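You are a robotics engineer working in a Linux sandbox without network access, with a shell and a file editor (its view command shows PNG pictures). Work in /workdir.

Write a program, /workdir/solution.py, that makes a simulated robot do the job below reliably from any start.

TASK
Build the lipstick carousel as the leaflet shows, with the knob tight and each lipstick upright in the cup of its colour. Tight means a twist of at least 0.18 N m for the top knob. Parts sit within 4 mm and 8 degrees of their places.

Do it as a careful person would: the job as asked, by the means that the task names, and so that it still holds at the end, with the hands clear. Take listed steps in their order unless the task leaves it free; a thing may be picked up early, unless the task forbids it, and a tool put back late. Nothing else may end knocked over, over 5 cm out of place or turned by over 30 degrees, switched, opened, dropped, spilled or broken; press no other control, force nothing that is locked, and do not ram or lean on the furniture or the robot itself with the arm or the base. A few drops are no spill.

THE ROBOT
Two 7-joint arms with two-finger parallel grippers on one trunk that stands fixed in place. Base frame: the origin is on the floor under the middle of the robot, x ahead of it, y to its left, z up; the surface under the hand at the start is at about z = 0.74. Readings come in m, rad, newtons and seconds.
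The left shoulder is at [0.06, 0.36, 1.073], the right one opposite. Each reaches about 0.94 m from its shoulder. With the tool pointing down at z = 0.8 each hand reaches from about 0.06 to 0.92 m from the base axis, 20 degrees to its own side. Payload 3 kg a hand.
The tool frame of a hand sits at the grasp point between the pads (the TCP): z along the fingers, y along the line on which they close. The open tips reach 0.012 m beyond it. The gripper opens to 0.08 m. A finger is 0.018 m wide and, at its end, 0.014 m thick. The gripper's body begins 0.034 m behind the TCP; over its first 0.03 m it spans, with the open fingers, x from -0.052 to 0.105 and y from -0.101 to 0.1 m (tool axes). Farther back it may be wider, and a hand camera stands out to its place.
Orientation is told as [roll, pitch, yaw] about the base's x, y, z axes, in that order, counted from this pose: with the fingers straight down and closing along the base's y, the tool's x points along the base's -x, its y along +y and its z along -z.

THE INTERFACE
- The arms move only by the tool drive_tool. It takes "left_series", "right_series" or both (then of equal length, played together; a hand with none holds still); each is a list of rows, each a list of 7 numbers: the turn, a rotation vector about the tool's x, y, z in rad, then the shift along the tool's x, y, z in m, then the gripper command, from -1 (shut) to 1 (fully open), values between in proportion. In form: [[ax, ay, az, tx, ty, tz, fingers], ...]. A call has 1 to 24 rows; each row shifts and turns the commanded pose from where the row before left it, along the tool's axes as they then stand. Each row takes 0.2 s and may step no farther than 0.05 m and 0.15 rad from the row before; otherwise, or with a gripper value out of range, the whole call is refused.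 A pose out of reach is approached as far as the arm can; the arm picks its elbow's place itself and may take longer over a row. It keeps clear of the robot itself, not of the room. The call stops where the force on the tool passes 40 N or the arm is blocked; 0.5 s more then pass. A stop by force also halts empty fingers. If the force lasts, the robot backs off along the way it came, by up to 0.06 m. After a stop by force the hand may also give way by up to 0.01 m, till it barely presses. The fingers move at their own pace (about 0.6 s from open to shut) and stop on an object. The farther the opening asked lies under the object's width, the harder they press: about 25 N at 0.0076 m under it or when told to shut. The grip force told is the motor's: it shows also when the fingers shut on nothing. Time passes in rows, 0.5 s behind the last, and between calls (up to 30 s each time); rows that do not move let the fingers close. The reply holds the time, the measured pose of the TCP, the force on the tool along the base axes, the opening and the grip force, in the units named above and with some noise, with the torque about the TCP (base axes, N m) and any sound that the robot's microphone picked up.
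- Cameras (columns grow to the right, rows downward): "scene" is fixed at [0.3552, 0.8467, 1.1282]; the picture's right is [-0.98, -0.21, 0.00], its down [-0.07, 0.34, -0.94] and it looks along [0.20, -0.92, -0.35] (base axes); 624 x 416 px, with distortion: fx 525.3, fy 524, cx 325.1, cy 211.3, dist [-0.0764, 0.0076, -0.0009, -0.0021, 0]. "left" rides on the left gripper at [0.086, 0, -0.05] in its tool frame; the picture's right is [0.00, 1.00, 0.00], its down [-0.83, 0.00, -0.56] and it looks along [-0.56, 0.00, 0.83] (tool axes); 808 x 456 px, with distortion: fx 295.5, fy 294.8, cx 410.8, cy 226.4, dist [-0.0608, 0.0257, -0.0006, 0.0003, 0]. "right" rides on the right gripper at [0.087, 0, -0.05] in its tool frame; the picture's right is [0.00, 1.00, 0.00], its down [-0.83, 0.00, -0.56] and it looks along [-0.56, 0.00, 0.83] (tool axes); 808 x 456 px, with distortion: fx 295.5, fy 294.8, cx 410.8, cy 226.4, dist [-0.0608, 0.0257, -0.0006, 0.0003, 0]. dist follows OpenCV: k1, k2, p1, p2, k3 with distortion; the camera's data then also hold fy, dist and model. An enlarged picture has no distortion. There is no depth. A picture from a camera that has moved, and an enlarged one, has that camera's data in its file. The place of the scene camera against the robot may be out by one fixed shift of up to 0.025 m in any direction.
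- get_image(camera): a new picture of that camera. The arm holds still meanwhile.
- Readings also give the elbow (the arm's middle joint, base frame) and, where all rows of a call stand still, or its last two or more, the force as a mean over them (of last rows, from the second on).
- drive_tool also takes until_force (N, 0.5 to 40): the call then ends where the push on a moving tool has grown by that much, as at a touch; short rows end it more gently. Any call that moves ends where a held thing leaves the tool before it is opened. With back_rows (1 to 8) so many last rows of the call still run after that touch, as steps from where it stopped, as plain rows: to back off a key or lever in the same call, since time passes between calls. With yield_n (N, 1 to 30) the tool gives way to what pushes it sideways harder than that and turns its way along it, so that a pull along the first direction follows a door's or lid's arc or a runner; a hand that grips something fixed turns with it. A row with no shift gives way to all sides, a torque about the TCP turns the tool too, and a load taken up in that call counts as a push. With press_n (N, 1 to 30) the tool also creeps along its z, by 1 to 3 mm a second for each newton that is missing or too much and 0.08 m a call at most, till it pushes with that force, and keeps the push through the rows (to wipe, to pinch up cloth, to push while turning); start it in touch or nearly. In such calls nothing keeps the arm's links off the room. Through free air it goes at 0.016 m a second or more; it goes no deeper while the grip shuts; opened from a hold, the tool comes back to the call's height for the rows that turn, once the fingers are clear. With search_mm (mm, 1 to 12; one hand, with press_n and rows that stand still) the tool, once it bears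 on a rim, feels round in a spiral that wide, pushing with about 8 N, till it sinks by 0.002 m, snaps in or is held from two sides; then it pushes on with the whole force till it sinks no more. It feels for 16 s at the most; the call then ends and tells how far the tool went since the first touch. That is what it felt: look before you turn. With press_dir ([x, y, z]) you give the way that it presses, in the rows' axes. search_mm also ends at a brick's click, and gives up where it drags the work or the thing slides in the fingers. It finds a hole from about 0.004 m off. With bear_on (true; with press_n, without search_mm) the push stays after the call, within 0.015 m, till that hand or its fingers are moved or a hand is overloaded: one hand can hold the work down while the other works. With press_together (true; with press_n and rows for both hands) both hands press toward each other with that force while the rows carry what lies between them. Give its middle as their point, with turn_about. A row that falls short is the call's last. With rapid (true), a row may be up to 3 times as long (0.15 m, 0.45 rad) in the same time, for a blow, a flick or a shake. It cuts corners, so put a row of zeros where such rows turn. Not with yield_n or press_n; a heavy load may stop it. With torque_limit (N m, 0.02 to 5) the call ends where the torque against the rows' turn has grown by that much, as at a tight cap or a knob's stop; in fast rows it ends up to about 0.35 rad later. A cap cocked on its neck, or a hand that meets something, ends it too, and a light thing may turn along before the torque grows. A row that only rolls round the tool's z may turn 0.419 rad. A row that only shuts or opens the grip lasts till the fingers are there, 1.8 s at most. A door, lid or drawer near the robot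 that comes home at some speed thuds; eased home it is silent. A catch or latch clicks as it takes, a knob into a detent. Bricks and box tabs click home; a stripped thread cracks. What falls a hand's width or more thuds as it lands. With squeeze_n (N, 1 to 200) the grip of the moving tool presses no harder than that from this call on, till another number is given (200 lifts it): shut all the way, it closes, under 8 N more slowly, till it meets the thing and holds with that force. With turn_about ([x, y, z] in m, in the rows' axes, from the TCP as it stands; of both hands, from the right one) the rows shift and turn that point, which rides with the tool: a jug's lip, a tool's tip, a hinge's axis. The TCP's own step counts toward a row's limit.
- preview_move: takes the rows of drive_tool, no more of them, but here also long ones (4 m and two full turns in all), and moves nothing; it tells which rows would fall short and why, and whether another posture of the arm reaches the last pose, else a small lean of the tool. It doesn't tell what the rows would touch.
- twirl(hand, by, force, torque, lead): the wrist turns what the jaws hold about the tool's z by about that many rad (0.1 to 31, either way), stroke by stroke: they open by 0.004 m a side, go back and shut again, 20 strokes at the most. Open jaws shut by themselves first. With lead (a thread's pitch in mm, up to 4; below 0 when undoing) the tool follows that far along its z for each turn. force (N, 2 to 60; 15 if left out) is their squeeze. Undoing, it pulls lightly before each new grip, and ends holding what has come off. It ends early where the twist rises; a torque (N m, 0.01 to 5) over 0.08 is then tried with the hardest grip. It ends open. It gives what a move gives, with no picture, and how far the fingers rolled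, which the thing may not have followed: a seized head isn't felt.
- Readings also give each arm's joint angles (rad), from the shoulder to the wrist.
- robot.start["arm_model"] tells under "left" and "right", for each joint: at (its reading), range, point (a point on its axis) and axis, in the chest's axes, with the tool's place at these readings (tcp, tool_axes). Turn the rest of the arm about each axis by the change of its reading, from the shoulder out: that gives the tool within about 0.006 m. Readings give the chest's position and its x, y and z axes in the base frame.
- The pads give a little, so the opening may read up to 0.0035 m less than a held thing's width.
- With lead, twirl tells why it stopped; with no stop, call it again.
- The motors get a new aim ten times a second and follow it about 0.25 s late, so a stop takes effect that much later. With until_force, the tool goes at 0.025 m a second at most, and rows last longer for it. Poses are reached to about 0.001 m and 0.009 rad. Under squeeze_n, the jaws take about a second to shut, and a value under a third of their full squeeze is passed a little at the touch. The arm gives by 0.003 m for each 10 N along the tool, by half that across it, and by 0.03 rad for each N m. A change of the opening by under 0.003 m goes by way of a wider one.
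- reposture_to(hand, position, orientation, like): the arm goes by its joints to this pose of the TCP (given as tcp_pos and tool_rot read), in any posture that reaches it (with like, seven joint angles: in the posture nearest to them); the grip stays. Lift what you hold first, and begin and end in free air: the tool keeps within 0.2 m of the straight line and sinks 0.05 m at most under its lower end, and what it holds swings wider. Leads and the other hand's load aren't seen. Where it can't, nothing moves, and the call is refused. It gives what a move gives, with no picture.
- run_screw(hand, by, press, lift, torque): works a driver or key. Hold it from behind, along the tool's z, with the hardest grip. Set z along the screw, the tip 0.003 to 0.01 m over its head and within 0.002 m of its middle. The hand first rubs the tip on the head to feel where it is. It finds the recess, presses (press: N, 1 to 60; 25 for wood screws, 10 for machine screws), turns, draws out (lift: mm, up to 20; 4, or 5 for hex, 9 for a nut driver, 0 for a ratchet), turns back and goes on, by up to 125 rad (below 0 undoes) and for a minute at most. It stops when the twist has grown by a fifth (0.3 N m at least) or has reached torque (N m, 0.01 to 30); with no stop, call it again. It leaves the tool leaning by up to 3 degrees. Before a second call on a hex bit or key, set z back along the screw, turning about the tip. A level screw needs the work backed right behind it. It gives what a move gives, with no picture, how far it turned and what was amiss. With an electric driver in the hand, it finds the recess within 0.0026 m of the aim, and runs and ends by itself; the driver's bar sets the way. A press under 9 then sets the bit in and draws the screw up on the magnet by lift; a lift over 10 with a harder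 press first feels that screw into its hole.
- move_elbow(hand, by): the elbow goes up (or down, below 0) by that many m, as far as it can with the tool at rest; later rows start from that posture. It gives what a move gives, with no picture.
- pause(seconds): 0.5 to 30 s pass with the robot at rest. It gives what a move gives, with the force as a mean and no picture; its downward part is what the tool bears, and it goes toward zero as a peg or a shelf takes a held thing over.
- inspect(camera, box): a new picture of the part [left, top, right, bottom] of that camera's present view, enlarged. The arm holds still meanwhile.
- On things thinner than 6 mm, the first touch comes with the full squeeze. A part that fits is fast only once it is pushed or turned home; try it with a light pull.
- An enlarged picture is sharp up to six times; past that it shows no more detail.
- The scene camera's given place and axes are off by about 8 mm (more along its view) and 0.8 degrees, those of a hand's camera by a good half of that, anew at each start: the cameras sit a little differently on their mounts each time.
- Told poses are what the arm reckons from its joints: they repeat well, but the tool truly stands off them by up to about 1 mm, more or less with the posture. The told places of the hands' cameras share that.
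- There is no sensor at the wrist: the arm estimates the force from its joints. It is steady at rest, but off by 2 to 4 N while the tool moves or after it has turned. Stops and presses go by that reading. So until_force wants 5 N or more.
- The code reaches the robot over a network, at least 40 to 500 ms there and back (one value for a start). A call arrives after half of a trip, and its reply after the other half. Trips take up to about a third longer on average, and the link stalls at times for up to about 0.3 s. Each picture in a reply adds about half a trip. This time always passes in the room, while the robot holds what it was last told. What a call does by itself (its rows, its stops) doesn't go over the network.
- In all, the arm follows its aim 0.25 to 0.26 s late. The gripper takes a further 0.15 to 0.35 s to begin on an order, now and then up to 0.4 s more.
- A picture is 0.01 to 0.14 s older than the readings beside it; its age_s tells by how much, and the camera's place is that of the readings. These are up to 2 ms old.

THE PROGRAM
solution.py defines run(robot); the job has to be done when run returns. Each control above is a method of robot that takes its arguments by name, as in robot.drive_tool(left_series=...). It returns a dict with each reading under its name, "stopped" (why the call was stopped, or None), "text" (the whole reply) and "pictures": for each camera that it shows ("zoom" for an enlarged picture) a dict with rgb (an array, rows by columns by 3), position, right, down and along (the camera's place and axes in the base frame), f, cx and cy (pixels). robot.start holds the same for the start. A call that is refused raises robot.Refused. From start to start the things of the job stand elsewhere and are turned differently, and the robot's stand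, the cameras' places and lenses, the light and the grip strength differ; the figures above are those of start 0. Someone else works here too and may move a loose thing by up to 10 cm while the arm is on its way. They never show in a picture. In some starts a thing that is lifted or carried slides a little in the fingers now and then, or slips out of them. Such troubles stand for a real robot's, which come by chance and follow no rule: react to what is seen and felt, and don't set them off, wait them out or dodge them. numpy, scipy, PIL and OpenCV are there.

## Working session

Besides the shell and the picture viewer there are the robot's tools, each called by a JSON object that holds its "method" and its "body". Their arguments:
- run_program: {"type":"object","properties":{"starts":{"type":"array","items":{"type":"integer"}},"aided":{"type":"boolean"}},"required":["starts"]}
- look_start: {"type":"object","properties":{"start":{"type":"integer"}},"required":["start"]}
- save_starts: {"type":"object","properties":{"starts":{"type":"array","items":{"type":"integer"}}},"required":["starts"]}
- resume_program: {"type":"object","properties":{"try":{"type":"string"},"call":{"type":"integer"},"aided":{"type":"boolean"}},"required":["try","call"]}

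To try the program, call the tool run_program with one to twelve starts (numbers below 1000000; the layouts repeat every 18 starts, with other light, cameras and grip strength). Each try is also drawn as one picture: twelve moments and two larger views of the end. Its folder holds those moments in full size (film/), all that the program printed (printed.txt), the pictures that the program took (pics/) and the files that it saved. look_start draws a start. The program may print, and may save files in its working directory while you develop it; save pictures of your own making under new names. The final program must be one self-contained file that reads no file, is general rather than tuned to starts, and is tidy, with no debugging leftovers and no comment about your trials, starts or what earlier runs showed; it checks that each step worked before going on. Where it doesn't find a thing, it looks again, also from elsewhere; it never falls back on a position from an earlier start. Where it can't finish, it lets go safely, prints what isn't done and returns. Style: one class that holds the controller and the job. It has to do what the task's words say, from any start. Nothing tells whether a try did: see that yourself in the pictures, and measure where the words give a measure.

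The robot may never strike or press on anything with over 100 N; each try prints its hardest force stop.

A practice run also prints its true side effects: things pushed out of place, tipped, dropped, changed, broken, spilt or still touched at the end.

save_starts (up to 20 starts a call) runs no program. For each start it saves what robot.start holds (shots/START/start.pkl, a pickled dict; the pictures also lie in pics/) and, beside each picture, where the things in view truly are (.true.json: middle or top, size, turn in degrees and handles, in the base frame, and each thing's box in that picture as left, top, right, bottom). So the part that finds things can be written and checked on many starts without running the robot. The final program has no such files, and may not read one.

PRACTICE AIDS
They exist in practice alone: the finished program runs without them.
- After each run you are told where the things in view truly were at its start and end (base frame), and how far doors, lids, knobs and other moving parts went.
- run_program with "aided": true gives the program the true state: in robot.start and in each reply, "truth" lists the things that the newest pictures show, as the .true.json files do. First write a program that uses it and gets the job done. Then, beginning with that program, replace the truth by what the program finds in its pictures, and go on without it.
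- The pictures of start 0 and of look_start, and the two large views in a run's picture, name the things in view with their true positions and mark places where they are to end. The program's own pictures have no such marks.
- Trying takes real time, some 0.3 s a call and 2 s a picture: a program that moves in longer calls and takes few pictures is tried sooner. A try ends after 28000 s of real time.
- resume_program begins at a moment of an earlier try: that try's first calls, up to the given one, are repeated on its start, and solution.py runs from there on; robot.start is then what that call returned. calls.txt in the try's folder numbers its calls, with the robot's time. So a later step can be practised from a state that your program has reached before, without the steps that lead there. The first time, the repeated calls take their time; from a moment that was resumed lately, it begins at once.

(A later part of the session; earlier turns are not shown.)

{"method": "run_program", "body": {"starts": [10,18,4], "aided": true}}

```text
start 10: the program ran to its end; ended at 148 s after 79 calls; force stops 0; side effects: ca lower is still touched; picture: runs/013_start10/film.png
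truly, at the start (base frame, m): carousel base middle [0.648, -0.018, 0.822], turned 26.0 degrees; divider middle [0.493, -0.38, 0.766], turned -90.0 degrees; divider middle [0.531, -0.38, 0.766], turned -90.0 degrees; divider middle [0.569, -0.38, 0.766], turned -90.0 degrees; divider middle [0.607, -0.38, 0.766], turned -90.0 degrees; new red lipstick middle [0.646, -0.237, 0.781], turned -119.0 degrees; new orange lipstick middle [0.423, -0.272, 0.776], turned -122.0 degrees; new beige lipstick middle [0.531, -0.297, 0.781], turned -174.0 degrees; new pink lipstick middle [0.44, -0.388, 0.776], turned -104.0 degrees; new purple lipstick middle [0.625, -0.5, 0.776], turned -30.0 degrees; new brown lipstick middle [0.644, -0.327, 0.781], turned -93.0 degrees; thrust bearing middle [0.435, 0.176, 0.744], turned -165.0 degrees; large pink turntable middle [0.562, 0.274, 0.768], turned -91.0 degrees; spacer sleeve middle [0.617, 0.425, 0.751], turned -20.0 degrees; thrust bearing middle [0.468, 0.077, 0.744], turned -164.0 degrees; small cream turntable middle [0.464, -0.113, 0.761], turned 112.0 degrees
truly, at the end (base frame, m): carousel base middle [0.648, -0.018, 0.822], turned 26.0 degrees; divider middle [0.493, -0.38, 0.766], turned -90.0 degrees; divider middle [0.531, -0.38, 0.766], turned -90.0 degrees; divider middle [0.569, -0.38, 0.766], turned -90.0 degrees; divider middle [0.607, -0.38, 0.766], turned -90.0 degrees; new red lipstick middle [0.646, -0.237, 0.781], turned -119.0 degrees; new orange lipstick middle [0.423, -0.272, 0.776], turned -122.0 degrees; new beige lipstick middle [0.531, -0.297, 0.781], turned -174.0 degrees; new pink lipstick middle [0.44, -0.388, 0.776], turned -104.0 degrees; new purple lipstick middle [0.625, -0.5, 0.776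], turned -30.0 degrees; new brown lipstick middle [0.644, -0.327, 0.781], turned -93.0 degrees; thrust bearing middle [0.435, 0.176, 0.744], turned -165.0 degrees; large pink turntable middle [0.701, -0.088, 0.957], turned -136.0 degrees; spacer sleeve middle [0.617, 0.425, 0.751], turned -20.0 degrees; thrust bearing middle [0.648, -0.018, 0.762], turned -139.0 degrees; small cream turntable middle [0.464, -0.113, 0.761], turned 112.0 degrees
Trying again: the large turntable does not go into its place
Stopped: the large turntable does not go into its place. Not in place: large turntable, divider, divider, divider, divider, sleeve, bearing, small turntable, washer, knob, red lipstick, orange lipstick, beige lipstick, pink lipstick, purple lipstick, brown lipstick

start 18: the program ran to its end; ended at 954 s after 577 calls; force stops 1, the hardest at 40 N; side effects: none; picture: runs/013_start18/film.png
truly, at the start (base frame, m): carousel base middle [0.641, -0.056, 0.822], turned -89.0 degrees; divider middle [0.543, -0.38, 0.766], turned -90.0 degrees; divider middle [0.581, -0.38, 0.766], turned -90.0 degrees; divider middle [0.619, -0.38, 0.766], turned -90.0 degrees; divider middle [0.657, -0.38, 0.766], turned -90.0 degrees; new red lipstick middle [0.689, -0.237, 0.781], turned 163.0 degrees; new orange lipstick middle [0.658, -0.484, 0.776], turned -57.0 degrees; new beige lipstick middle [0.725, -0.48, 0.776], turned 178.0 degrees; new pink lipstick middle [0.481, -0.275, 0.776], turned 79.0 degrees; new purple lipstick middle [0.754, -0.086, 0.776], turned -95.0 degrees; new brown lipstick middle [0.572, -0.469, 0.776], turned -8.0 degrees; thrust bearing middle [0.505, 0.031, 0.744], turned 25.0 degrees; large pink turntable middle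 [0.621, 0.268, 0.768], turned -92.0 degrees; spacer sleeve middle [0.614, 0.397, 0.751], turned 169.0 degrees; thrust bearing middle [0.483, -0.101, 0.744], turned -105.0 degrees; small cream turntable middle [0.583, -0.258, 0.766], turned -70.0 degrees
truly, at the end (base frame, m): carousel base middle [0.64, -0.056, 0.822], turned -90.0 degrees; divider middle [0.612, -0.019, 0.791], turned 126.0 degrees; divider middle [0.677, -0.029, 0.791], turned -144.0 degrees; divider middle [0.666, -0.094, 0.791], turned -54.0 degrees; divider middle [0.602, -0.083, 0.791], turned 36.0 degrees; new red lipstick middle [0.689, -0.237, 0.781], turned 163.0 degrees; new orange lipstick middle [0.658, -0.484, 0.776], turned -57.0 degrees; new beige lipstick middle [0.725, -0.48, 0.776], turned 178.0 degrees; new pink lipstick middle [0.481, -0.275, 0.776], turned 79.0 degrees; new purple lipstick middle [0.754, -0.086, 0.776], turned -95.0 degrees; new brown lipstick middle [0.572, -0.469, 0.776], turned -8.0 degrees; thrust bearing middle [0.64, -0.056, 0.762], turned 74.0 degrees; large pink turntable middle [0.639, -0.056, 0.789], turned 126.0 degrees; spacer sleeve middle [0.64, -0.056, 0.823], turned -132.0 degrees; thrust bearing middle [0.639, -0.056, 0.839], turned -85.0 degrees; small cream turntable middle [0.639, -0.056, 0.864], turned -54.0 degrees
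Trying again: the knob does not get tight
Stopped: the left arm was stopped: stopped in row 3 (left hand): the held thing left the tool; the commanded pose is now the measured one. Not in place: knob, red lipstick, orange lipstick, beige lipstick, pink lipstick, purple lipstick, brown lipstick

start 4: the program ran to its end; ended at 1008 s after 659 calls; force stops 0; side effects: none; picture: runs/013_start4/film.png
truly, at the start (base frame, m): carousel base middle [0.509, 0.062, 0.822], turned -98.0 degrees; divider middle [0.493, -0.28, 0.766], turned -90.0 degrees; divider middle [0.531, -0.28, 0.766], turned -90.0 degrees; divider middle [0.569, -0.28, 0.766], turned -90.0 degrees; divider middle [0.607, -0.28, 0.766], turned -90.0 degrees; new red lipstick middle [0.44, -0.396, 0.776], turned 156.0 degrees; new orange lipstick middle [0.683, 0.198, 0.776], turned -87.0 degrees; new beige lipstick middle [0.838, -0.342, 0.776], turned -39.0 degrees; new pink lipstick middle [0.82, -0.191, 0.776], turned 119.0 degrees; new purple lipstick middle [0.647, 0.134, 0.776], turned 99.0 degrees; new brown lipstick middle [0.599, -0.04, 0.776], turned 63.0 degrees; thrust bearing middle [0.831, 0.332, 0.744], turned -43.0 degrees; large pink turntable middle [0.581, 0.353, 0.768], turned 17.0 degrees; spacer sleeve middle [0.436, 0.294, 0.751], turned -173.0 degrees; thrust bearing middle [0.702, 0.131, 0.744], turned -10.0 degrees; small cream turntable middle [0.567, -0.166, 0.766], turned -95.0 degrees
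truly, at the end (base frame, m): carousel base middle [0.51, 0.071, 0.822], turned -113.0 degrees; divider middle [0.466, 0.053, 0.791], turned -159.0 degrees; divider middle [0.555, 0.088, 0.791], turned 21.0 degrees; divider middle [0.493, 0.115, 0.791], turned 111.0 degrees; divider middle [0.528, 0.026, 0.791], turned -69.0 degrees; new red lipstick middle [0.44, -0.396, 0.776], turned 156.0 degrees; new orange lipstick middle [0.683, 0.198, 0.776], turned -87.0 degrees; new beige lipstick middle [0.838, -0.342, 0.776], turned -39.0 degrees; new pink lipstick middle [0.82, -0.191, 0.776], turned 119.0 degrees; new purple lipstick middle [0.647, 0.134, 0.776], turned 99.0 degrees; new brown lipstick middle [0.599, -0.04, 0.776], turned 63.0 degrees; large pink turntable middle [0.51, 0.071, 0.789], turned -69.0 degrees; spacer sleeve middle [0.509, 0.071, 0.823], turned -101.0 degrees; small cream turntable middle [0.509, 0.07, 0.864], turned -159.0 degrees; black collar middle [0.509, 0.07, 0.891], turned 121.0 degrees; top knob middle [0.51, 0.071, 0.906], turned 162.0 degrees
Trying again: the knob does not get tight
Stopped: not to be seen: knob. Not in place: knob, red lipstick, orange lipstick, beige lipstick, pink lipstick, purple lipstick, brown lipstick
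```

```bash
cd /workdir; cut -c1-220 runs/013_start10/log.txt | sed -n '1,135p'
```

```text
0 bias left [-1.   1.  -0.4] [ 0.1 -2.1  0.6]
0 bias right [-0.   0.4  0.6] [-0.1 -1.7  1.3]
3 bias left [0.2 0.3 0.2] [0.8 0.8 0.4]
5 bias left [-0.  -0.2 -0. ] [-2.5  0.3  0. ]
7 bias left [-0.3  0.4  0.1] [ 1.1 -0.4  0.4]
9 bias left [ 0.2 -0.1 -0.4] [-0.4  0.2 -1.3]
11 bias left [-0.4 -0.3  0.3] [ 1.6 -0.2 -0.7]
13 bias left [0.3 0.1 0.2] [-0.9 -0.4  0.7]
16 bias right [ 0.3  0.  -0. ] [-0.8  0.4 -0.1]
18 bias right [-0.8  0.1 -0.3] [ 1.4  1.2 -0.1]
20 bias right [ 0.7 -0.   0.5] [-1.  -2.1 -0.8]
22 bias right [-0.1  0.1 -0.4] [0.4 1.4 0.7]
24 bias right [-0.2 -0.2  0. ] [-0.   0.5  0.5]
26 bias right [0.1 0.3 0.4] [ 0.2 -0.7 -2.4]
26 survey leaflet [0.7630 -0.1137 0.7403] 0.5  0.89/0.97/4.82
26 survey base [0.6470 -0.0175 0.7400]   0.80/0.89/9.91 err [-1.   0.5 -0. ] tilt 0
26 survey bearing [0.4675 0.0778 0.7394]   0.80/0.81/6.99 err [-0.5  0.8 -0.1] tilt 0
26 survey large turntable [0.5621 0.2743 0.7444] -1.4  0.65/0.93/6.63 err [ 0.1  0.3 -0.6] tilt 0 yaw -0.4
26 survey divider [0.5304 -0.3792 0.7446] 90.2  0.79/0.88/5.39 err [-0.6  0.8 -0.4] tilt 0 yaw 0.2
26 survey sleeve [0.6171 0.4252 0.7400]   0.68/0.88/7.15 err [ 0.1  0.2 -0. ] tilt 0
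26 survey small turntable [0.4636 -0.1121 0.7398] 111.4  0.78/0.88/6.33 err [-0.4  0.9 -0.2] tilt 0 yaw -0.6
26 survey washer [0.7718 0.2521 0.7398]   0.78/0.70/6.73
26 survey knob [0.7357 0.4321 0.7396]   0.65/0.82/6.15
26 survey red lipstick [0.6450 -0.2362 0.7451]   0.70/0.93/6.36 err [-1.   0.8  0.1] tilt 0
26 survey orange lipstick [0.4225 -0.2714 0.7400]   0.76/0.91/5.83 err [-0.5  0.6  0. ] tilt 0
26 survey beige lipstick [0.5303 -0.2961 0.7453]   0.68/0.97/6.51 err [-0.7  0.9  0.3] tilt 0
26 survey pink lipstick [0.4391 -0.3872 0.7401]   0.71/0.94/4.73 err [-0.9  0.8  0.1] tilt 0
26 survey purple lipstick [0.6241 -0.4997 0.7402]   0.73/0.95/4.93 err [-0.9  0.3  0.2] tilt 0
26 survey brown lipstick [0.6435 -0.3264 0.7451]   0.70/0.92/6.21 err [-0.5  0.6  0.1] tilt 0
26 survey bearing [0.4340 0.1764 0.7394]   0.79/0.84/5.76 err [-1.   0.4 -0.1] tilt 0
26 survey divider [0.6065 -0.3791 0.7447] 90.2  0.74/0.85/7.40 err [-0.5  0.9 -0.3] tilt 0 yaw 0.2
26 survey divider [0.5685 -0.3796 0.7446] 90.4  0.75/0.90/6.44 err [-0.5  0.4 -0.4] tilt 0 yaw 0.4
26 survey divider [0.4923 -0.3792 0.7448] 90.0  0.80/0.93/6.01 err [-0.7  0.8 -0.2] tilt 0 yaw 0.0
26 arms (([ 2.   1.8 -2.6] [ 2.3 -3.1  1.1] [0.5369 -0.0641 1.1741]) ([-1.4  3.9  1.6] [-3.7  2.3 -5.4] [-0.7  0.1 -0.3]))
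26 == bearing 44.7 left 3.7 0.0536 (0.4228 0.005162) 0
29 bias left [-0.2  0.1 -0.3] [-0.5  1.7  0.7]
29   pick bearing [0.4679 0.0760 0.7385]   0.70/0.76/0.80 err [-0.1 -1.  -1. ] tilt 0
30   settle [ 0.3 -0.2 -0.2] [1.  4.2 4.9]
31 bias left [0.1 0.  0.3] [-0.4 -0.8  0.7]
31   pick bearing [0.4677 0.0774 0.7401]   0.71/0.81/0.80 0.67/0.60/0.80 err [-0.3  0.4  0.6] tilt 0
32   settle [-0.4  0.8  0.1] [-4.7 -2.3 -4.8]
33   settle [-0.3 -0.4  0. ] [ 4.3 -1.3  1.2]
34   settle [0.3 0.3 0.2] [ 4.3 -1.3  1.2]
35   lower [-0.1  0.2  0.3] None (0.2 0.7 0.3)
36   held [-0.3  0.1 13.8] 0.0392 30.2 (0.1 0.6 0.3)
39 bias left [ 0.  -0.1  0. ] [ 1.  -1.2 -0.8]
40 bias right [-0.4 -0.3 -0.2] [0.3876 -0.2300 1.1465]
40   track base [0.6470 -0.0176 0.7400]   0.73/0.87/0.65 0.72/0.74/0.31 err [-1.   0.4  0. ] tilt 0
40   watcher [ 0.4 -0.3 -0. ]
40   in hand [ 0.2  0.2 -0.1] [-3.   6.2  0. ]
40   load bearing [0.6475 -0.0162 0.9226]   0.54/0.68/0.64 0.61/0.65/0.55 err [-0.5  0.8  0.1] tilt 0
40   error [-0.8 -1.1  0.5] [ 5.3 -6.   3.7]
41   settle [-0.6 -0.1 -0.5] [-0.3 -6.   5.3]
42   settle [ 0.4 -0.  -0.1] [ 1.7  4.  -3.7]
43   lower [ 0.3 -0.1  0.5] None (-0.1 0 -0.3)
44     TEXT drive_tool 109.6 heard: thud
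46 bias left [-0.1 -0.  -0.1] [-0.9  1.6 -0.7]
47 bias right [0. 0. 0.] [-0.  0. -0.]
47   track base [0.6472 -0.0176 0.7404]   0.83/0.89/0.59 0.86/0.87/0.61 err [-0.8  0.4  0.4] tilt 0
47   watcher [ 0.7  1.  -0.6]
47   seat [ 0.3 -0.6 -0.1] [ 66.8 -22.9   0. ]
47   seat bearing [0.6477 -0.0180 0.7571]  lean 4 0.78/0.73/0.64 0.61/0.78/0.51 err [-0.3 -0.3 -0.4] tilt 0
47 == large turntable 111.7 left 3.5 0.044 (0.4288 -0.7547) 0
49 bias left [-0.1  0.1 -0.2] [ 1.5 -1.7 -0.5]
49   pick large turntable [0.5621 0.2745 0.7447] -1.4  0.82/0.98/0.81 err [ 0.1  0.5 -0.3] tilt 0 yaw -0.4
50   settle [ 0.2 -0.1 -0.1] [-1.  -0.2  2.6]
51 bias left [ 0.2 -0.   0.5] [-0.2 -0.1 -0.1]
51   pick large turntable [0.5621 0.2745 0.7450] -1.4  0.81/0.98/0.81 0.74/0.97/0.75 err [ 0.1  0.5 -0. ] tilt 0 yaw -0.4
52   settle [-0.4  0.   0.1] [-0.8 -0.4 -5.2]
53   lower [-0.6 -0.4  0.2] None (0.8 -0.6 -1.2)
54   held [-0.5  0.3 41.2] 0.0302 29.6 (0.9 -0.4 -1.1)
57 bias left [ 0.1 -0.2 -0.2] [-1.6  1.7  1.5]
58     TEXT drive_tool 135.5 left hand out of reach, approached as far as the arm can: row 2 (row 2: joint 4 at its end (1 is at the shoulder); short by 0.035 m and 0.0 rad)
59 bias left [ 0.   0.3 -0.1] [0.9841 0.1321 1.0783]
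60 bias right [-0.  -0.  -0.1] [-0.  -0.   0.1]
60   track base [0.6486 -0.0188 0.7382]   0.70/0.90/0.08 0.44/0.85/0.21 0.80/0.88/0.16 err [ 0.6 -0.8 -1.8] tilt 0
60   watcher [ 2.1  0.2 -0. ]
60   in hand [-0.   0.6 -0.1] [0.8 0.5 4.6]
60   load large turntable [0.7025 -0.0936 0.9345] -45.3  0.67/0.93/0.65 0.63/0.83/0.49 err [-0.5  0.4 -0.5] tilt 0 yaw -0.3
60   error [92.2 -1.5 14.2] [-1.7  0.7 -4.9]
61     TEXT drive_tool 137.3 left hand out of reach, approached as far as the arm can: row 1 (row 1: joint 4 at its end (1 is at the shoulder); short by 0.004 m and 0.0 rad)
62 bias left [ 0.1 -0.4 -0.3] [ 0.7 -0.1 -2. ]
63 bias right [0.1 0.  0. ] [ 0.   0.  -0.1]
63   track base [0.6476 -0.0175 0.7380]   0.69/0.91/0.09 0.63/0.83/0.57 0.77/0.75/0.18 err [-0.4  0.5 -2. ] tilt 0
63   watcher [ 1.  -0.3 -1.5]
63   in hand [-0.4 -0.2  1.7] [-3.6  0.   0.9]
63   load large turntable [0.7017 -0.0932 0.9333] -45.2  0.61/0.93/0.65 0.67/0.83/0.49 err [-0.2  0.7 -1.7] tilt 0 yaw -0.2
63   error [93.3 -1.1 14.2] [-0.1 -8.3 -3.8]
64     TEXT drive_tool 139.1 left hand out of reach, approached as far as the arm can: row 1 (row 1: joint 4 at its end (1 is at the shoulder); short by 0.004 m and 0.0 rad)
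65 bias left [-0.1  0.2  0.2] [-1.  -0.5  0.5]
66 bias right [-0.1  0.1  0. ] [0. 0. 0.]
66   track base [0.6487 -0.0188 0.7364]   0.73/0.90/0.08 0.46/0.80/0.25 0.78/0.87/0.16 err [ 0.7 -0.8 -3.6] tilt 0
66   watcher [ 2.1  0.2 -0. ]
66   in hand [ 0.3  0.  -1.5] [ 3.1 -0.5  1.8]
66   load large turntable [0.7020 -0.0918 0.9343] -45.3  0.69/0.93/0.65 0.64/0.85/0.49 err [0.2 1.  0.3] tilt 0 yaw -0.3
66   error [90.6 -2.  16.6] [-3.2 -7.8 -5.5]
67     TEXT drive_tool 140.8 left hand out of reach, approached as far as the arm can: row 1 (row 1: joint 4 at its end (1 is at the shoulder); short by 0.004 m and 0.0 rad)
68 bias left [0.1 0.  0.1] [ 0.1  0.1 -0.1]
69 bias right [ 0.  -0.1  0. ] [0. 0. 0.]
69   track base [0.6475 -0.0174 0.7370]   0.70/0.91/0.08 0.60/0.79/0.58 0.71/0.88/0.17 err [-0.5  0.6 -3. ] tilt 0
69   watcher [ 1.   0.2 -0.2]
69   in hand [-0. -0.  0.] [-2.6 -0.1  1.6]
69   load large turntable [0.7019 -0.0919 0.9341] -45.4  0.69/0.94/0.65 0.68/0.85/0.49 err [-0.   1.   0.1] tilt 0 yaw -0.4
69   error [92.4 -1.9 15.9] [-0.5 -7.8 -7.1]
70     TEXT drive_tool 142.5 left hand out of reach, approached as far as the arm can: row 1 (row 1: joint 4 at its end (1 is at the shoulder); short by 0.004 m and 0.0 rad)
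71 bias left [-0.5 -0.   0.2] [0.2 0.9 1. ]
72 bias right [-0. -0. -0.] [-0.  0.  0.]
72   track base [0.6475 -0.0174 0.7377]   0.73/0.91/0.07 0.75/0.68/0.56 0.80/0.74/0.19 err [-0.5  0.6 -2.3] tilt 0
72   watcher [ 1.  -0.5 -2. ]
72   in hand [ 0.1 -0.2  1.6] [ 0.   1.  -7.1]
72   load large turntable [0.7013 -0.0904 0.9320] -45.1  0.49/0.88/0.66 0.66/0.85/0.50 err [-0.4  0.5 -2. ] tilt 1 yaw -0.1
72   error [91.  -2.7 13.5] [ -7.6 -13.8  -2. ]
73     TEXT drive_tool 144.2 left hand out of reach, approached as far as the arm can: row 1 (row 1: joint 4 at its end (1 is at the shoulder); short by 0.004 m and 0.0 rad)
74 bias left [ 0.3  0.1 -0.7] [-0.1 -0.6  0. ]
75 bias right [0. 0. 0.] [ 0. -0. -0.]
75   track base [0.6474 -0.0172 0.7381]   0.73/0.91/0.07 0.68/0.67/0.58 0.86/0.77/0.18 err [-0.6  0.8 -1.9] tilt 0
75   watcher [ 0.8 -0.3 -1.7]
75   in hand [-0.1 -0.   0.6] [-0.  -0.6  4.9]
75   load large turntable [0.7013 -0.0891 0.9324] -45.4  0.52/0.87/0.65 0.68/0.87/0.50 err [-0.3  0.8 -1.6] tilt 1 yaw 0.6
75   error [90.2 -3.4 13.4] [ -7.5 -13.3  -6.9]
76     TEXT drive_tool 146 left hand out of reach, approached as far as the arm can: row 1 (row 1: joint 4 at its end (1 is at the shoulder); short by 0.004 m and 0.0 rad)
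77 bias left [-0.1 -0.1 -0.4] [-0.4  0.6 -0.9]
78 bias right [0. 0. 0.] [0. 0. 0.]
78   track base [0.6476 -0.0174 0.7380]   0.73/0.91/0.07 0.57/0.70/0.56 0.85/0.86/0.17 err [-0.4  0.6 -2. ] tilt 0
78   watcher [ 1.1 -0.3 -1.7]
78   in hand [-0.   0.1  0. ] [ 0.6  0.  -0. ]
78   load large turntable [0.7007 -0.0882 0.9324] -45.3  0.57/0.90/0.65 0.67/0.84/0.50 err [ 0.1  0.5 -1.6] tilt 1 yaw 0.7
78   error [89.1 -3.3 14.4] [ -9.1 -22.2  -5.9]
79     TEXT drive_tool 147.7 left hand out of reach, approached as far as the arm can: row 1 (row 1: joint 4 at its end (1 is at the shoulder); short by 0.004 m and 0.0 rad)
79 SETBACK the large turntable does not go into its place
```

```bash
cd /workdir && grep -v -E "bias|settle|survey|watcher| pick | track " runs/013_start18/log.txt | cut -c1-200 | sed -n '1,140p'
```

```text
26 arms (([ 2.9 -0.5 -1. ] [ 1.7  6.  -3. ] [-0.3  0.7 -0.1]) ([ 3.8 -1.  -5. ] [-2.  -4.9 -4.7] [ 0.4 -1.2 -1.2]))
26 == bearing 42.5 left 3.7 0.0536 (0.481 -0.02603) 0
39   lower [-0.6  0.2 -0.1] None (-0.1 0.6 -0.9)
40   held [-0.4  0.5 13.3] 0.0398 37.1 (-0.4 0.5 -0.9)
44   in hand [ 0.9  0.9 -0.2] [-3.   4.4 -0. ]
44   load bearing [0.6433 -0.0557 0.9227]   0.58/0.72/0.69 0.62/0.59/0.56 err [ 1.3 -0.7  0.2] tilt 0
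44   error [-0.1 -1.6  0.4] [-3.3  0.1 -6.3]
48   lower [-0.1  0.3 -0.1] None (-0.7 -0.4 -1.2)
49     TEXT drive_tool 112.7 heard: thud
52   seat [ 0.5 -0.5 -0. ] [ 66.8 -21.5   0. ]
52   seat bearing [0.6429 -0.0570 0.7575]  lean 4 0.81/0.70/0.64 0.67/0.74/0.51 err [ 1.9 -1.3  0. ] tilt 0
52 == large turntable 114.8 left 3.5 0.044 (0.4881 -0.745) 0
61   lower [ 0.3 -0.2  0.2] None (-0.1 -0.7 0.5)
62   held [ 0.3  0.4 41.3] 0.0302 37.2 (-0.5 -1.2 0.4)
64     TEXT drive_tool 140.7 left hand out of reach, approached as far as the arm can: row 17 (row 17: the arm is stretched; short by 0.022 m and 0.035 rad)
68   in hand [0.5 0.4 0.1] [0.9 0.3 0.3]
68   load large turntable [0.6422 -0.0561 0.9230] -45.1  0.66/0.92/0.65 0.69/0.79/0.64 err [ 1.2 -1.1  0. ] tilt 0 yaw -0.1
68   error [-0.8 -0.4  0.7] [ 1.4 -0.  -2. ]
71   lower [ 0.  -0.2 -0.6] None (0.3 0.1 -1.5)
75   seat [0.3025 0.4042 0.8943] [ 1.7 -3.1 -1.6]
75   seat large turntable [0.6429 -0.0572 0.7664] -45.1  0.80/0.98/0.75 0.71/0.88/0.80 err [ 1.8 -1.1  0.4] tilt 0 yaw -0.1
75 == divider 155.8 right 2 0.012 (0.4094 -0.9347) 0.1047
84   lower [0.1 0.6 0.6] None (-1.1 -0.3 -2.4)
85   held [-15.7   0.1  37.7] 0.0035 37.2 (0.2 0.6 -2.2)
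89   in hand [-1.6  0.1 -2.9] [ 4.9 15.6  6.2]
89   load divider [0.6109 -0.0902 0.8342] 44.4  0.67/0.50/0.44 0.55/0.89/0.51 err [1.  0.  0.2] tilt 0 yaw -0.6
89   error [2.2 1.7 3.3] [ -5.  -11.1  -8.5]
92   lower [ 0.1 -0.1  0.4] None (0.7 0.3 0.9)
94   swing None (0.2 -1.7 0.1)
97   seat [-0.8  0.3 -0.3] [-6.1 -2.4 -0.5]
97   seat divider [0.6726 -0.0932 0.7704] 132.1  0.82/0.50/0.62 0.85/0.18/0.49 err [ 0.5 -1.3  0.4] tilt 0 yaw 0.1
97 == divider 195.3 right 2 0.018 (0.4427 2.353) 0
105   lower [ 0.1 -0.3 -0.5] None (2.7 1.2 1.6)
106   held [-19.5   0.2  35.1] 0.0033 37.1 (2.4 0.6 1.3)
111   in hand [-7.9 -0.1  4. ] [6.5 4.8 6.6]
111   load divider [0.6115 -0.0838 0.8268] -138.3  0.70/0.50/0.26 0.49/0.84/0.60 err [ 0.5 -0.7  2.8] tilt 0 yaw -0.3
111   error [ 7. -0. -4.] [-2.9 -5.  -8.1]
114   in hand [0.2 0.  0.2] [ 7.4  1.  -2.1]
114   load divider [0.6062 -0.0885 0.8301] -137.7  0.73/0.50/0.25 0.55/0.83/0.74 err [ 1.1 -0.2  2.1] tilt 0 yaw -0.7
114   error [ 0.2  0.  -0.4] [-10.2  -6.    3.1]
119     TEXT drive_tool 235.6 stopped in row 17 (right hand): the force on the tool changed by as much as was asked; the commanded pose now lies on the row's line, as far along as the tool got
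119   lower [-0.6 -0.3  2.2] stopped in row 17 (right hand): the force on the tool changed by as much as was asked; the commanded pose now lies on the row's line, as far along as the tool got (-3.4 3 
122   in hand [0.2 0.1 0.1] [ 2.5 33.1 -0.1]
122   load divider [0.6053 -0.0883 0.8302] -138.3 lean 2 0.67/0.50/0.23 0.58/0.90/0.74 err [ 0.7 -0.7  2.2] tilt 0 yaw -0.3
122   error [ 0.6 -0.2  0.3] [ -5.8 -37.   -1.6]
127     TEXT drive_tool 248.3 stopped in row 15 (right hand): the force on the tool changed by as much as was asked; the commanded pose now lies on the row's line, as far along as the tool got
127   lower [-0.3  0.8  8. ] stopped in row 15 (right hand): the force on the tool changed by as much as was asked; the commanded pose now lies on the row's line, as far along as the tool got (2.7 -0.
130   in hand [1.  0.  0.5] [ 5.6 15.7 -3.2]
130   load divider [0.6048 -0.0890 0.8307] -138.2  0.64/0.50/0.21 0.59/0.90/0.74 err [ 1.  -0.7  1.7] tilt 2 yaw -0.2
130   error [-0.4  0.3  0.3] [ -5.5 -19.7   2.5]
135   lower [-0.  -0.7  1.7] None (-0.5 -1.7 3.8)
137   swing None (-0.3 -2 0.4)
140   seat [ 0.9 -0.2 -0.4] [4.7 0.9 7.7]
140   seat divider [0.6718 -0.0943 0.7701] -50.1  0.85/0.50/0.64 0.85/0.24/0.49 err [ 0.7 -1.3  0.1] tilt 0 yaw -0.1
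140 == divider 269.5 right 2.3 0.012 (0.4814 -0.8563) 0
146   lower [ 0.1  0.1 -0.3] None (-0.3 0.3 0.1)
147   held [-20.    0.2  35.2] 0.0035 36.9 (-1.8 -0.9 -1)
151   in hand [-1.3  0.6 -5. ] [ 3.7 -0.8  1.2]
151   load divider [0.6061 -0.0849 0.8335] 39.6  0.71/0.50/0.25 0.45/0.88/0.62 err [0.8 0.2 0.5] tilt 1 yaw -0.4
151   error [ 1.3 -1.1  2.4] [-8.1  2.5  1.9]
153   lower [ 0.1 -0.4  0.6] None (0.5 -0.4 1.9)
155   swing None (-1 -3.4 2.3)
158   seat [-0.2  0.2 -0.3] [ 1.3  1.9 15.4]
158   seat divider [0.6688 -0.0943 0.7705] 128.3  0.87/0.50/0.76 0.84/0.26/0.49 err [ 0.8 -1.3  0.5] tilt 0 yaw 0.3
158 == divider 302.2 right 0.8 0.018 (0.5173 2.356) 0
166   lower [0.3 0.4 0.6] None (-0.3 0.8 -0.9)
167   held [-20.4  -0.1  36.3] 0.0031 37 (-1.5 -0.6 -1)
172   in hand [-8.5  0.3  3.5] [ 1.7  2.8 -1.6]
172   load divider [0.6110 -0.0801 0.8276] -142.6  0.74/0.50/0.24 0.47/0.90/0.61 err [-0.  -0.1  2.6] tilt 0 yaw 0.4
172   error [ 9.   1.2 -3.4] [ 1.5 -3.4  0.3]
175   in hand [-0.  -0.2  0.4] [5.7 6.8 8.8]
175   load divider [0.6042 -0.0844 0.8310] -143.1  0.75/0.50/0.25 0.55/0.89/0.77 err [ 1.  -0.2  2. ] tilt 0 yaw -0.1
175   error [ 0.9 -0.3  0.1] [-9.2 -1.2 -8.2]
180   lower [-0.3  0.3  1.6] None (-0.2 -0.4 4.7)
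184   seat [-0.2  0.1 -0.1] [7.6 0.3 4.6]
184   seat divider [0.6035 -0.0843 0.7708] -143.0  0.89/0.50/0.69 0.76/0.50/0.50 err [ 0.4 -1.2  0.8] tilt 0 yaw 0.0
184 == sleeve 345.8 left 3.8 0.0376 (0.4808 1.286) 0
194   lower [-0.1  0.2 -0. ] None (-0.9 -0.1 0.8)
195   held [-0.1  0.2 18. ] 0.0239 37.1 (-0.7 0 0.7)
199   in hand [ 0.7  0.5 -0.2] [0.4 7.8 0. ]
199   load sleeve [0.6422 -0.0551 0.9247]   0.56/0.73/0.70 0.61/0.82/0.53 err [ 1.2 -0.1  0.7] tilt 0
199   error [-1.1 -1.5  2.1] [ 1.3  2.1 -2.2]
203   lower [-0.4 -0.1  1. ] None (0.6 0.7 0)
207   seat [-0.5 -0.7  0.5] [5.3 0.7 0. ]
207   seat sleeve [0.6416 -0.0574 0.8130]   0.64/0.46/0.54 0.57/0.60/0.55 err [ 0.6 -1.4  1. ] tilt 0
207 == bearing 385.3 right 3.4 0.0536 (0.4234 0.7197) 0
218   lower [-0.7 -0.6 -0.3] None (1.5 1.4 0.3)
219   held [-0.9  0.1 13.3] 0.0397 36.9 (1.7 -0.4 0.9)
223   in hand [ 0.4  0.8 -0.6] [ 0.3 -2.3 -0. ]
223   load bearing [0.6403 -0.0560 0.9231]   0.62/0.69/0.71 0.57/0.34/0.59 err [ 0.4 -1.   0.6] tilt 0
223   error [-0.  -0.9  0.7] [3.9 2.1 3.9]
228   lower [-0.8 -0.1 -0. ] None (1.8 -1.4 0.7)
232   seat [-0.3 -0.2  1. ] [ 0.8 -0.4 -0. ]
232   seat bearing [0.6408 -0.0567 0.8348]   0.77/0.74/0.70 0.50/0.32/0.73 err [ 0.8 -0.7  0.3] tilt 0
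232 == small turntable 428.2 right 0.5 0.038 (0.4537 0.2752) 0
241   lower [ 0.1  0.  -0.4] None (1.8 1 1.6)
242   held [-0.  -0.  38.2] 0.0245 37.1 (1.8 1 0)
248   in hand [-0.6  0.3 -0. ] [ 0.2 -3.6  0.8]
248   load small turntable [0.6411 -0.0564 0.9223] -53.2  0.55/0.72/0.53 0.71/0.75/0.51 err [ 0.1 -0.5  0.3] tilt 0 yaw -0.2
248   error [-0.1 -0.3  0.5] [2.9 1.  1.1]
251   lower [-0.2 -0.1  0.8] None (0.3 -0.4 0.9)
255   seat [0.6454 -0.1487 0.8040] [ 3.3 -1.3  0.9]
255   seat small turntable [0.6418 -0.0570 0.8433] -53.2  0.75/0.89/0.78 0.79/0.92/0.65 err [ 0.7 -0.   0.3] tilt 0 yaw -0.2
255 == washer 465.9 left 5.7 0.08 (0.6908 -1.302) 0
262   lower [0.1 0.  0.4] None (0.4 0.2 0.4)
263   held [  0.2 -22.3  13.9] 0.0285 37.2 (0.4 0.3 0.9)
267   in hand [ 2.6  0.2 -0.3] [-0.8  4.7 -0. ]
267   load washer [0.6403 -0.0544 0.9220]   0.55/0.75/0.61 0.71/0.77/0.46
267   error [-3.  -0.4 -0.4] [ 1.9 -5.1  0.9]
269   lower [-0.4 -0.   0.3] None (-0.6 0.1 0.1)
273   seat [-0.1 -0.3  0.2] [ 5.4  3.6 -0. ]
273   seat washer [0.6416 -0.0572 0.8871]   0.75/0.78/0.67 0.73/0.62/0.66
273 == knob 507.2 left 1.8 0.04 (0.5917 0.4171) 0.2094
283   lower [-0.  -0.2  0.6] None (-0.2 -0.7 0.5)
284   held [ 3.6  0.1 15.8] 0.0261 37 (-0.1 -0.5 0.5)
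288   in hand [ 0.   0.3 -0. ] [-0.7 15.7  0. ]
288   load knob [0.6416 -0.0570 0.9231]   0.55/0.62/0.58 0.72/0.85/0.53
288   error [ 0.2 -0.1  0.7] [  4.6 -13.   -3.1]
292   lower [0.  0.3 0.9] None (0.5 0.2 2.7)
297   stroke None [0.6416 -0.0580 0.9149] 0.0325 (-2 -0.5 4.1) (0.131 0.668 0.552 1.696 -0.408 0.677 -2.789)
306   open [0.6411 -0.0587 0.9146] 0.03 (1.3 -2.6 -0.3)
317   stroke None [0.6405 -0.0596 0.9165] 0.04 (-1.7 -5.2 9.4) (0.216 0.747 0.529 1.478 -0.41 1.023 -2.915)
326   open [0.6405 -0.0595 0.9165] 0.0075 (0.5 -3 1.3)
337   stroke None [0.6400 -0.0586 0.9178] -0.0825 (-5.9 -1.6 11.4) (0.183 0.759 0.576 1.475 -0.447 1.04 -2.894)
346   open [0.6399 -0.0583 0.9174] 0.0275 (1.6 -3.2 0.6)
355   stroke None [0.6403 -0.0585 0.9178] -0.165 (-3.6 -3.5 9.5) (0.145 0.775 0.628 1.477 -0.49 1.045 -2.873)
364   open [0.6405 -0.0586 0.9177] -0.0925 (0.5 -3.3 0.3)
375   stroke None [0.6408 -0.0588 0.9182] -0.0125 (-3.1 -2.5 10.7) (0.124 0.789 0.658 1.471 -0.515 1.056 -2.868)
384   open [0.6409 -0.0588 0.9181] 0.095 (0.7 -3.5 0.7)
393   stroke None [0.6405 -0.0586 0.9181] -0.03 (-4.4 -4.2 9.7) (0.115 0.794 0.674 1.471 -0.532 1.061 -2.852)
402   open [0.6407 -0.0586 0.9180] 0.14 (0.4 -3.4 1.3)
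411   stroke None [0.6408 -0.0586 0.9183] -0.015 (-3.9 -2.2 8.6) (0.108 0.805 0.688 1.459 -0.538 1.077 -2.861)
420   open [0.6410 -0.0588 0.9182] 0.0075 (1.1 -3.1 -0.2)
429   stroke None [0.6407 -0.0587 0.9184] 0.065 (-3.1 -2.5 8.6) (0.108 0.803 0.689 1.461 -0.546 1.077 -2.857)
438   open [0.6408 -0.0587 0.9184] 0.075 (1.2 -3.4 0.7)
445     TEXT drive_tool 778.4 stops so far: 1, the hardest at 40 N | stopped in row 13 (left hand): the force on the tool passed its limit at 40 N (the readings are from after the stop); the commanded
446     TEXT pause 779.5 stops so far: 1, the hardest at 40 N
447     TEXT pause 780.6 stops so far: 1, the hardest at 40 N
448     TEXT pause 781.8 stops so far: 1, the hardest at 40 N
449     TEXT pause 782.9 stops so far: 1, the hardest at 40 N
```

```bash
cd /workdir && grep -E " pick " runs/013_start18/log.txt | cut -c1-200 | sed -n '1,30p'; grep -v -E "bias|settle|survey|watcher| track | open |held|error" runs/013_start4/log.txt | cut -c1-190 | grep -E "==|TEXT|SETB|stroke|in hand|pick div|found" | head -70
```

```text
29   pick bearing [0.5071 0.0275 0.7379]   0.74/0.74/0.80 err [ 2.1 -3.5 -1.6] tilt 0
34   pick bearing [0.5067 0.0288 0.7402]   0.74/0.72/0.80 0.63/0.64/0.80 err [ 1.7 -2.2  0.7] tilt 0
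54   pick large turntable [0.6219 0.2673 0.7452] -1.5  0.85/0.98/0.82 err [ 0.9 -0.7  0.2] tilt 0 yaw 0.5
56   pick large turntable [0.6218 0.2673 0.7453] -1.5  0.85/0.98/0.82 0.78/0.96/0.75 err [ 0.8 -0.7  0.3] tilt 0 yaw 0.5
78   pick divider [0.5439 -0.3847 0.7437] 89.9  0.86/0.50/0.94 err [ 0.9 -4.7 -1.3] tilt 0 yaw -0.1
80   pick divider [0.5439 -0.3822 0.7421] 89.9  0.88/0.50/0.94 0.70/0.50/0.86 err [ 0.9 -2.2 -2.9] tilt 0 yaw -0.1
100   pick divider [0.5828 -0.3796 0.7468] 89.7  0.89/0.50/0.89 err [1.8 0.4 1.8] tilt 0 yaw -0.3
102   pick divider [0.5832 -0.3741 0.7512] 89.7  0.78/0.50/0.90 0.81/0.50/0.86 err [2.2 5.9 6.2] tilt 0 yaw -0.3
142   pick divider [0.6200 -0.3837 0.7445] 90.0  0.86/0.50/0.95 err [ 1.  -3.7 -0.5] tilt 0 yaw 0.0
144   pick divider [0.6199 -0.3815 0.7407] 89.8  0.86/0.50/0.98 0.66/0.50/0.87 err [ 0.9 -1.5 -4.3] tilt 0 yaw -0.2
161   pick divider [0.6591 -0.3780 0.7471] 89.9  0.87/0.50/0.95 err [2.1 2.  2.1] tilt 0 yaw -0.1
163   pick divider [0.6591 -0.3731 0.7511] 89.7  0.79/0.50/0.96 0.80/0.50/0.87 err [2.1 6.9 6.1] tilt 0 yaw -0.3
187   pick sleeve [0.6157 0.3956 0.7403]   0.74/0.82/0.86 err [ 1.7 -1.4  0.3] tilt 0
189   pick sleeve [0.6157 0.3958 0.7408]   0.74/0.81/0.86 0.67/0.77/0.86 err [ 1.7 -1.2  0.8] tilt 0
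210   pick bearing [0.4841 -0.1014 0.7397]   0.86/0.79/0.80 err [ 1.1 -0.4  0.2] tilt 0
213   pick bearing [0.4840 -0.1015 0.7399]   0.86/0.79/0.80 0.72/0.67/0.80 err [ 1.  -0.5  0.4] tilt 0
234   pick small turntable [0.5842 -0.2584 0.7451] -69.9  0.79/0.88/0.83 err [ 1.2 -0.4  0.1] tilt 0 yaw 0.1
239   pick small turntable [0.5842 -0.2584 0.7452] -69.9  0.79/0.88/0.83 0.71/0.81/0.72 err [ 1.2 -0.4  0.2] tilt 0 yaw 0.1
258   pick washer [0.7611 0.0183 0.7410]   0.80/0.79/0.81
260   pick washer [0.7616 0.0181 0.7402]   0.79/0.79/0.81 0.77/0.71/0.81
275   pick knob [0.6715 0.0511 0.7399]   0.76/0.72/0.56
278   pick knob [0.6715 0.0515 0.7404]   0.76/0.72/0.56 0.77/0.59/0.74
32 found bearing [0.8312 0.3305 0.7399]   0.72/0.78/0.82 0.79/0.85/0.82 0.84/0.91/0.81 err [ 0.2 -1.5  0.4] tilt 0
32 == bearing 81.4 left 4.4 0.0536 (0.605 -0.6054) 0
46   in hand [ 0.1  0.3 -0.1] [-0.   1.7  0. ]
51     TEXT drive_tool 120.2 heard: thud
54 == large turntable 122.2 left 3.4 0.044 (0.4407 0.6442) 2.107e-08
72   in hand [ 0.3 -0.1 -0.2] [-3.2  0.9  5. ]
81 == divider 167.2 right 2.3 0.012 (0.4332 -0.6755) 0
84   pick divider [0.5687 -0.2848 0.7445] 90.5  0.85/0.50/0.95 err [-0.3 -4.8 -0.5] tilt 0 yaw 0.5
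89   pick divider [0.5689 -0.2853 0.7453] 90.2  0.84/0.50/0.94 0.78/0.50/0.89 err [-0.1 -5.3  0.3] tilt 0 yaw 0.2
97   in hand [-4.8 -0.  -0.4] [-2.6  1.6  5.2]
104 == divider 207.1 right 1.8 0.018 (0.3962 -0.6636) 0
106   pick divider [0.5308 -0.2847 0.7443] 90.7  0.85/0.50/0.94 err [-0.2 -4.7 -0.7] tilt 0 yaw 0.7
109   pick divider [0.5309 -0.2869 0.7430] 90.8  0.78/0.50/0.94 0.62/0.50/0.89 err [-0.1 -6.9 -2. ] tilt 0 yaw 0.8
119   in hand [-2.7  0.2 -2.6] [-0.7 -1.4  0.3]
123     TEXT drive_tool 237 stopped in row 4 (right hand): the force on the tool changed by as much as was asked; the commanded pose now lies on the row's line, as far along as the tool got
126   in hand [-3.3  0.1  0.3] [ 0.  16.8  0.5]
136 == divider 257.2 right 0.7 0.018 (0.4701 -0.6769) 0
138   pick divider [0.6069 -0.2846 0.7444] 90.6  0.83/0.50/0.95 err [-0.1 -4.6 -0.6] tilt 0 yaw 0.6
141   pick divider [0.6069 -0.2862 0.7435] 90.7  0.79/0.50/0.96 0.64/0.50/0.88 err [-0.1 -6.2 -1.5] tilt 0 yaw 0.7
151   in hand [-2.5 -0.  -2.3] [-2.6  1.1 -0.7]
156     TEXT drive_tool 288.4 stopped in row 4 (right hand): the force on the tool changed by as much as was asked; the commanded pose now lies on the row's line, as far along as the tool go
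159   in hand [ 0.2  0.1 -0.1] [-0.3 10.3  1. ]
161     TEXT drive_tool 293.2 stopped in row 4 (right hand): the force on the tool changed by as much as was asked; the commanded pose now lies on the row's line, as far along as the tool go
164   in hand [ 0.1 -0.1  0.2] [ 0.2 -3.6 -2.7]
169     TEXT drive_tool 302.4 stopped in row 4 (right hand): the force on the tool changed by as much as was asked; the commanded pose now lies on the row's line, as far along as the tool go
172   in hand [-0.3  0.1  0.3] [-2.3 -9.8  6. ]
177     TEXT drive_tool 311.5 stopped in row 3 (right hand): the force on the tool changed by as much as was asked; the commanded pose now lies on the row's line, as far along as the tool go
180   in hand [ 0.5  0.1 -0.3] [ 1.3  7.5 -3.1]
182     TEXT drive_tool 316.6 stopped in row 4 (right hand): the force on the tool changed by as much as was asked; the commanded pose now lies on the row's line, as far along as the tool go
185   in hand [-0.7 -0.1  0.1] [-1.3 -8.8  2.4]
190     TEXT drive_tool 326.1 stopped in row 4 (right hand): the force on the tool changed by as much as was asked; the commanded pose now lies on the row's line, as far along as the tool go
193   in hand [-2.8 -0.2 -0. ] [-0.1  9.2 -3.5]
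201 == divider 343.2 right 1.2 0.018 (0.3574 -0.7215) 0.1047
203   pick divider [0.4927 -0.2838 0.7439] 90.2  0.89/0.50/1.00 err [-0.3 -3.8 -1.1] tilt 0 yaw 0.2
208   pick divider [0.4927 -0.2846 0.7417] 90.3  0.85/0.50/1.00 0.68/0.50/0.88 err [-0.3 -4.6 -3.3] tilt 0 yaw 0.3
218   in hand [-1.   0.4 -3.4] [-0.2  0.7 -1.3]
220     TEXT drive_tool 372.6 stopped in row 4 (right hand): the force on the tool changed by as much as was asked; the commanded pose now lies on the row's line, as far along as the tool go
223   in hand [-0.2  0.3 -0.7] [ 0.2 21.1 -5.7]
228     TEXT drive_tool 382 stopped in row 4 (right hand): the force on the tool changed by as much as was asked; the commanded pose now lies on the row's line, as far along as the tool got
231   in hand [-0.3 -0.1 -0.2] [-1.   6.6 -5.6]
240 == sleeve 397.3 left 4.1 0.0376 (0.3134 1.569) 0
252   in hand [ 0.4  0.5 -0.9] [-0.5  3.8 -0. ]
261 == bearing 435.1 left 5.3 0.0536 (0.6928 0.8337) 0.2094
278   in hand [-0.3  0.5  0. ] [-2.4  2.4  0. ]
284 == small turntable 476.7 right 0.5 0.038 (0.4621 -0.6003) 1.49e-08
301   in hand [0.4 0.6 0.3] [ 0.2 -0.3 -1.1]
307 == washer 513.7 left 0.3 0.0436 (0.5598 1.487) 0
323   in hand [-0.3  0.6  0.8] [0.6 8.5 0. ]
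332 == knob 551.6 left 0.3 0.04 (0.6343 -0.8346) 0
349   in hand [-0.3 -0.3  0.4] [  0.7 -37.6  -0. ]
351     TEXT drive_tool 583.7 stopped in row 4 (left hand): the force on the tool changed by as much as was asked; the commanded pose now lies on the row's line, as far along as the tool got
356   stroke None [0.5097 0.0614 0.9148] 0.08 (-4.8 3.5 7) (0.686 0.215 -0.099 2.227 0.016 0.735 -3.107)
369     TEXT drive_tool 611.9 stopped in row 12 (left hand): the torque grew by the amount asked; the commanded pose is now the measured one
373   stroke stopped in row 12 (left hand): the torque grew by the amount asked; the commanded pose is now the measured one [0.5104 0.0611 0.9151] 0.075 (-1.5 0.9 1.7) (0.73 0.204 -0.147 2.2
396   stroke None [0.5106 0.0609 0.9142] 0.065 (-2.1 2.3 9.8) (0.419 0.208 0.166 2.251 -0.054 0.684 -3.094)
412     TEXT drive_tool 672.2 stopped in row 12 (left hand): the torque grew by the amount asked; the commanded pose is now the measured one
416   stroke stopped in row 12 (left hand): the torque grew by the amount asked; the commanded pose is now the measured one [0.5103 0.0608 0.9141] 0.085 (-1.2 0.8 3.6) (0.525 0.204 0.059 2.2
433     TEXT drive_tool 700.9 stopped in row 12 (left hand): the torque grew by the amount asked; the commanded pose is now the measured one
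437   stroke stopped in row 12 (left hand): the torque grew by the amount asked; the commanded pose is now the measured one [0.5103 0.0607 0.9136] 0.14 (1.3 0.6 2.5) (0.417 0.208 0.168 2.253
454     TEXT drive_tool 730.6 stopped in row 14 (left hand): the torque grew by the amount asked; the commanded pose is now the measured one
458   stroke stopped in row 14 (left hand): the torque grew by the amount asked; the commanded pose is now the measured one [0.5100 0.0610 0.9132] -0.1 (-0.9 0.5 3.6) (0.209 0.222 0.375 2.25
478     TEXT drive_tool 765.5 stopped in row 15 (left hand): the torque grew by the amount asked; the commanded pose is now the measured one
482   stroke stopped in row 15 (left hand): the torque grew by the amount asked; the commanded pose is now the measured one [0.5103 0.0612 0.9126] 0.185 (-1.4 -0.1 1.3) (0.115 0.232 0.469 2.
503   stroke None [0.5100 0.0613 0.9122] 0.1275 (-2.4 1.9 10.8) (-0.033 0.257 0.616 2.246 -0.234 0.7 -2.979)
517     TEXT drive_tool 823.2 stopped in row 16 (left hand): the torque grew by the amount asked; the commanded pose is now the measured one
521   stroke stopped in row 16 (left hand): the torque grew by the amount asked; the commanded pose is now the measured one [0.5102 0.0611 0.9115] 0.1475 (1.5 -0.9 1.7) (-0.044 0.26 0.628 2.
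538     TEXT drive_tool 851.7 stopped in row 13 (left hand): the torque grew by the amount asked; the commanded pose is now the measured one
542   stroke stopped in row 13 (left hand): the torque grew by the amount asked; the commanded pose is now the measured one [0.5100 0.0615 0.9123] 0.2025 (-2.5 1.4 0.1) (0.106 0.232 0.478 2.
561     TEXT drive_tool 880.6 stopped in row 3 (left hand): the torque grew by the amount asked; the commanded pose is now the measured one
565   stroke stopped in row 3 (left hand): the torque grew by the amount asked; the commanded pose is now the measured one [0.5104 0.0613 0.9116] 0.025 (2.1 -1.3 -4.5) (0.463 0.209 0.124 2.2
```

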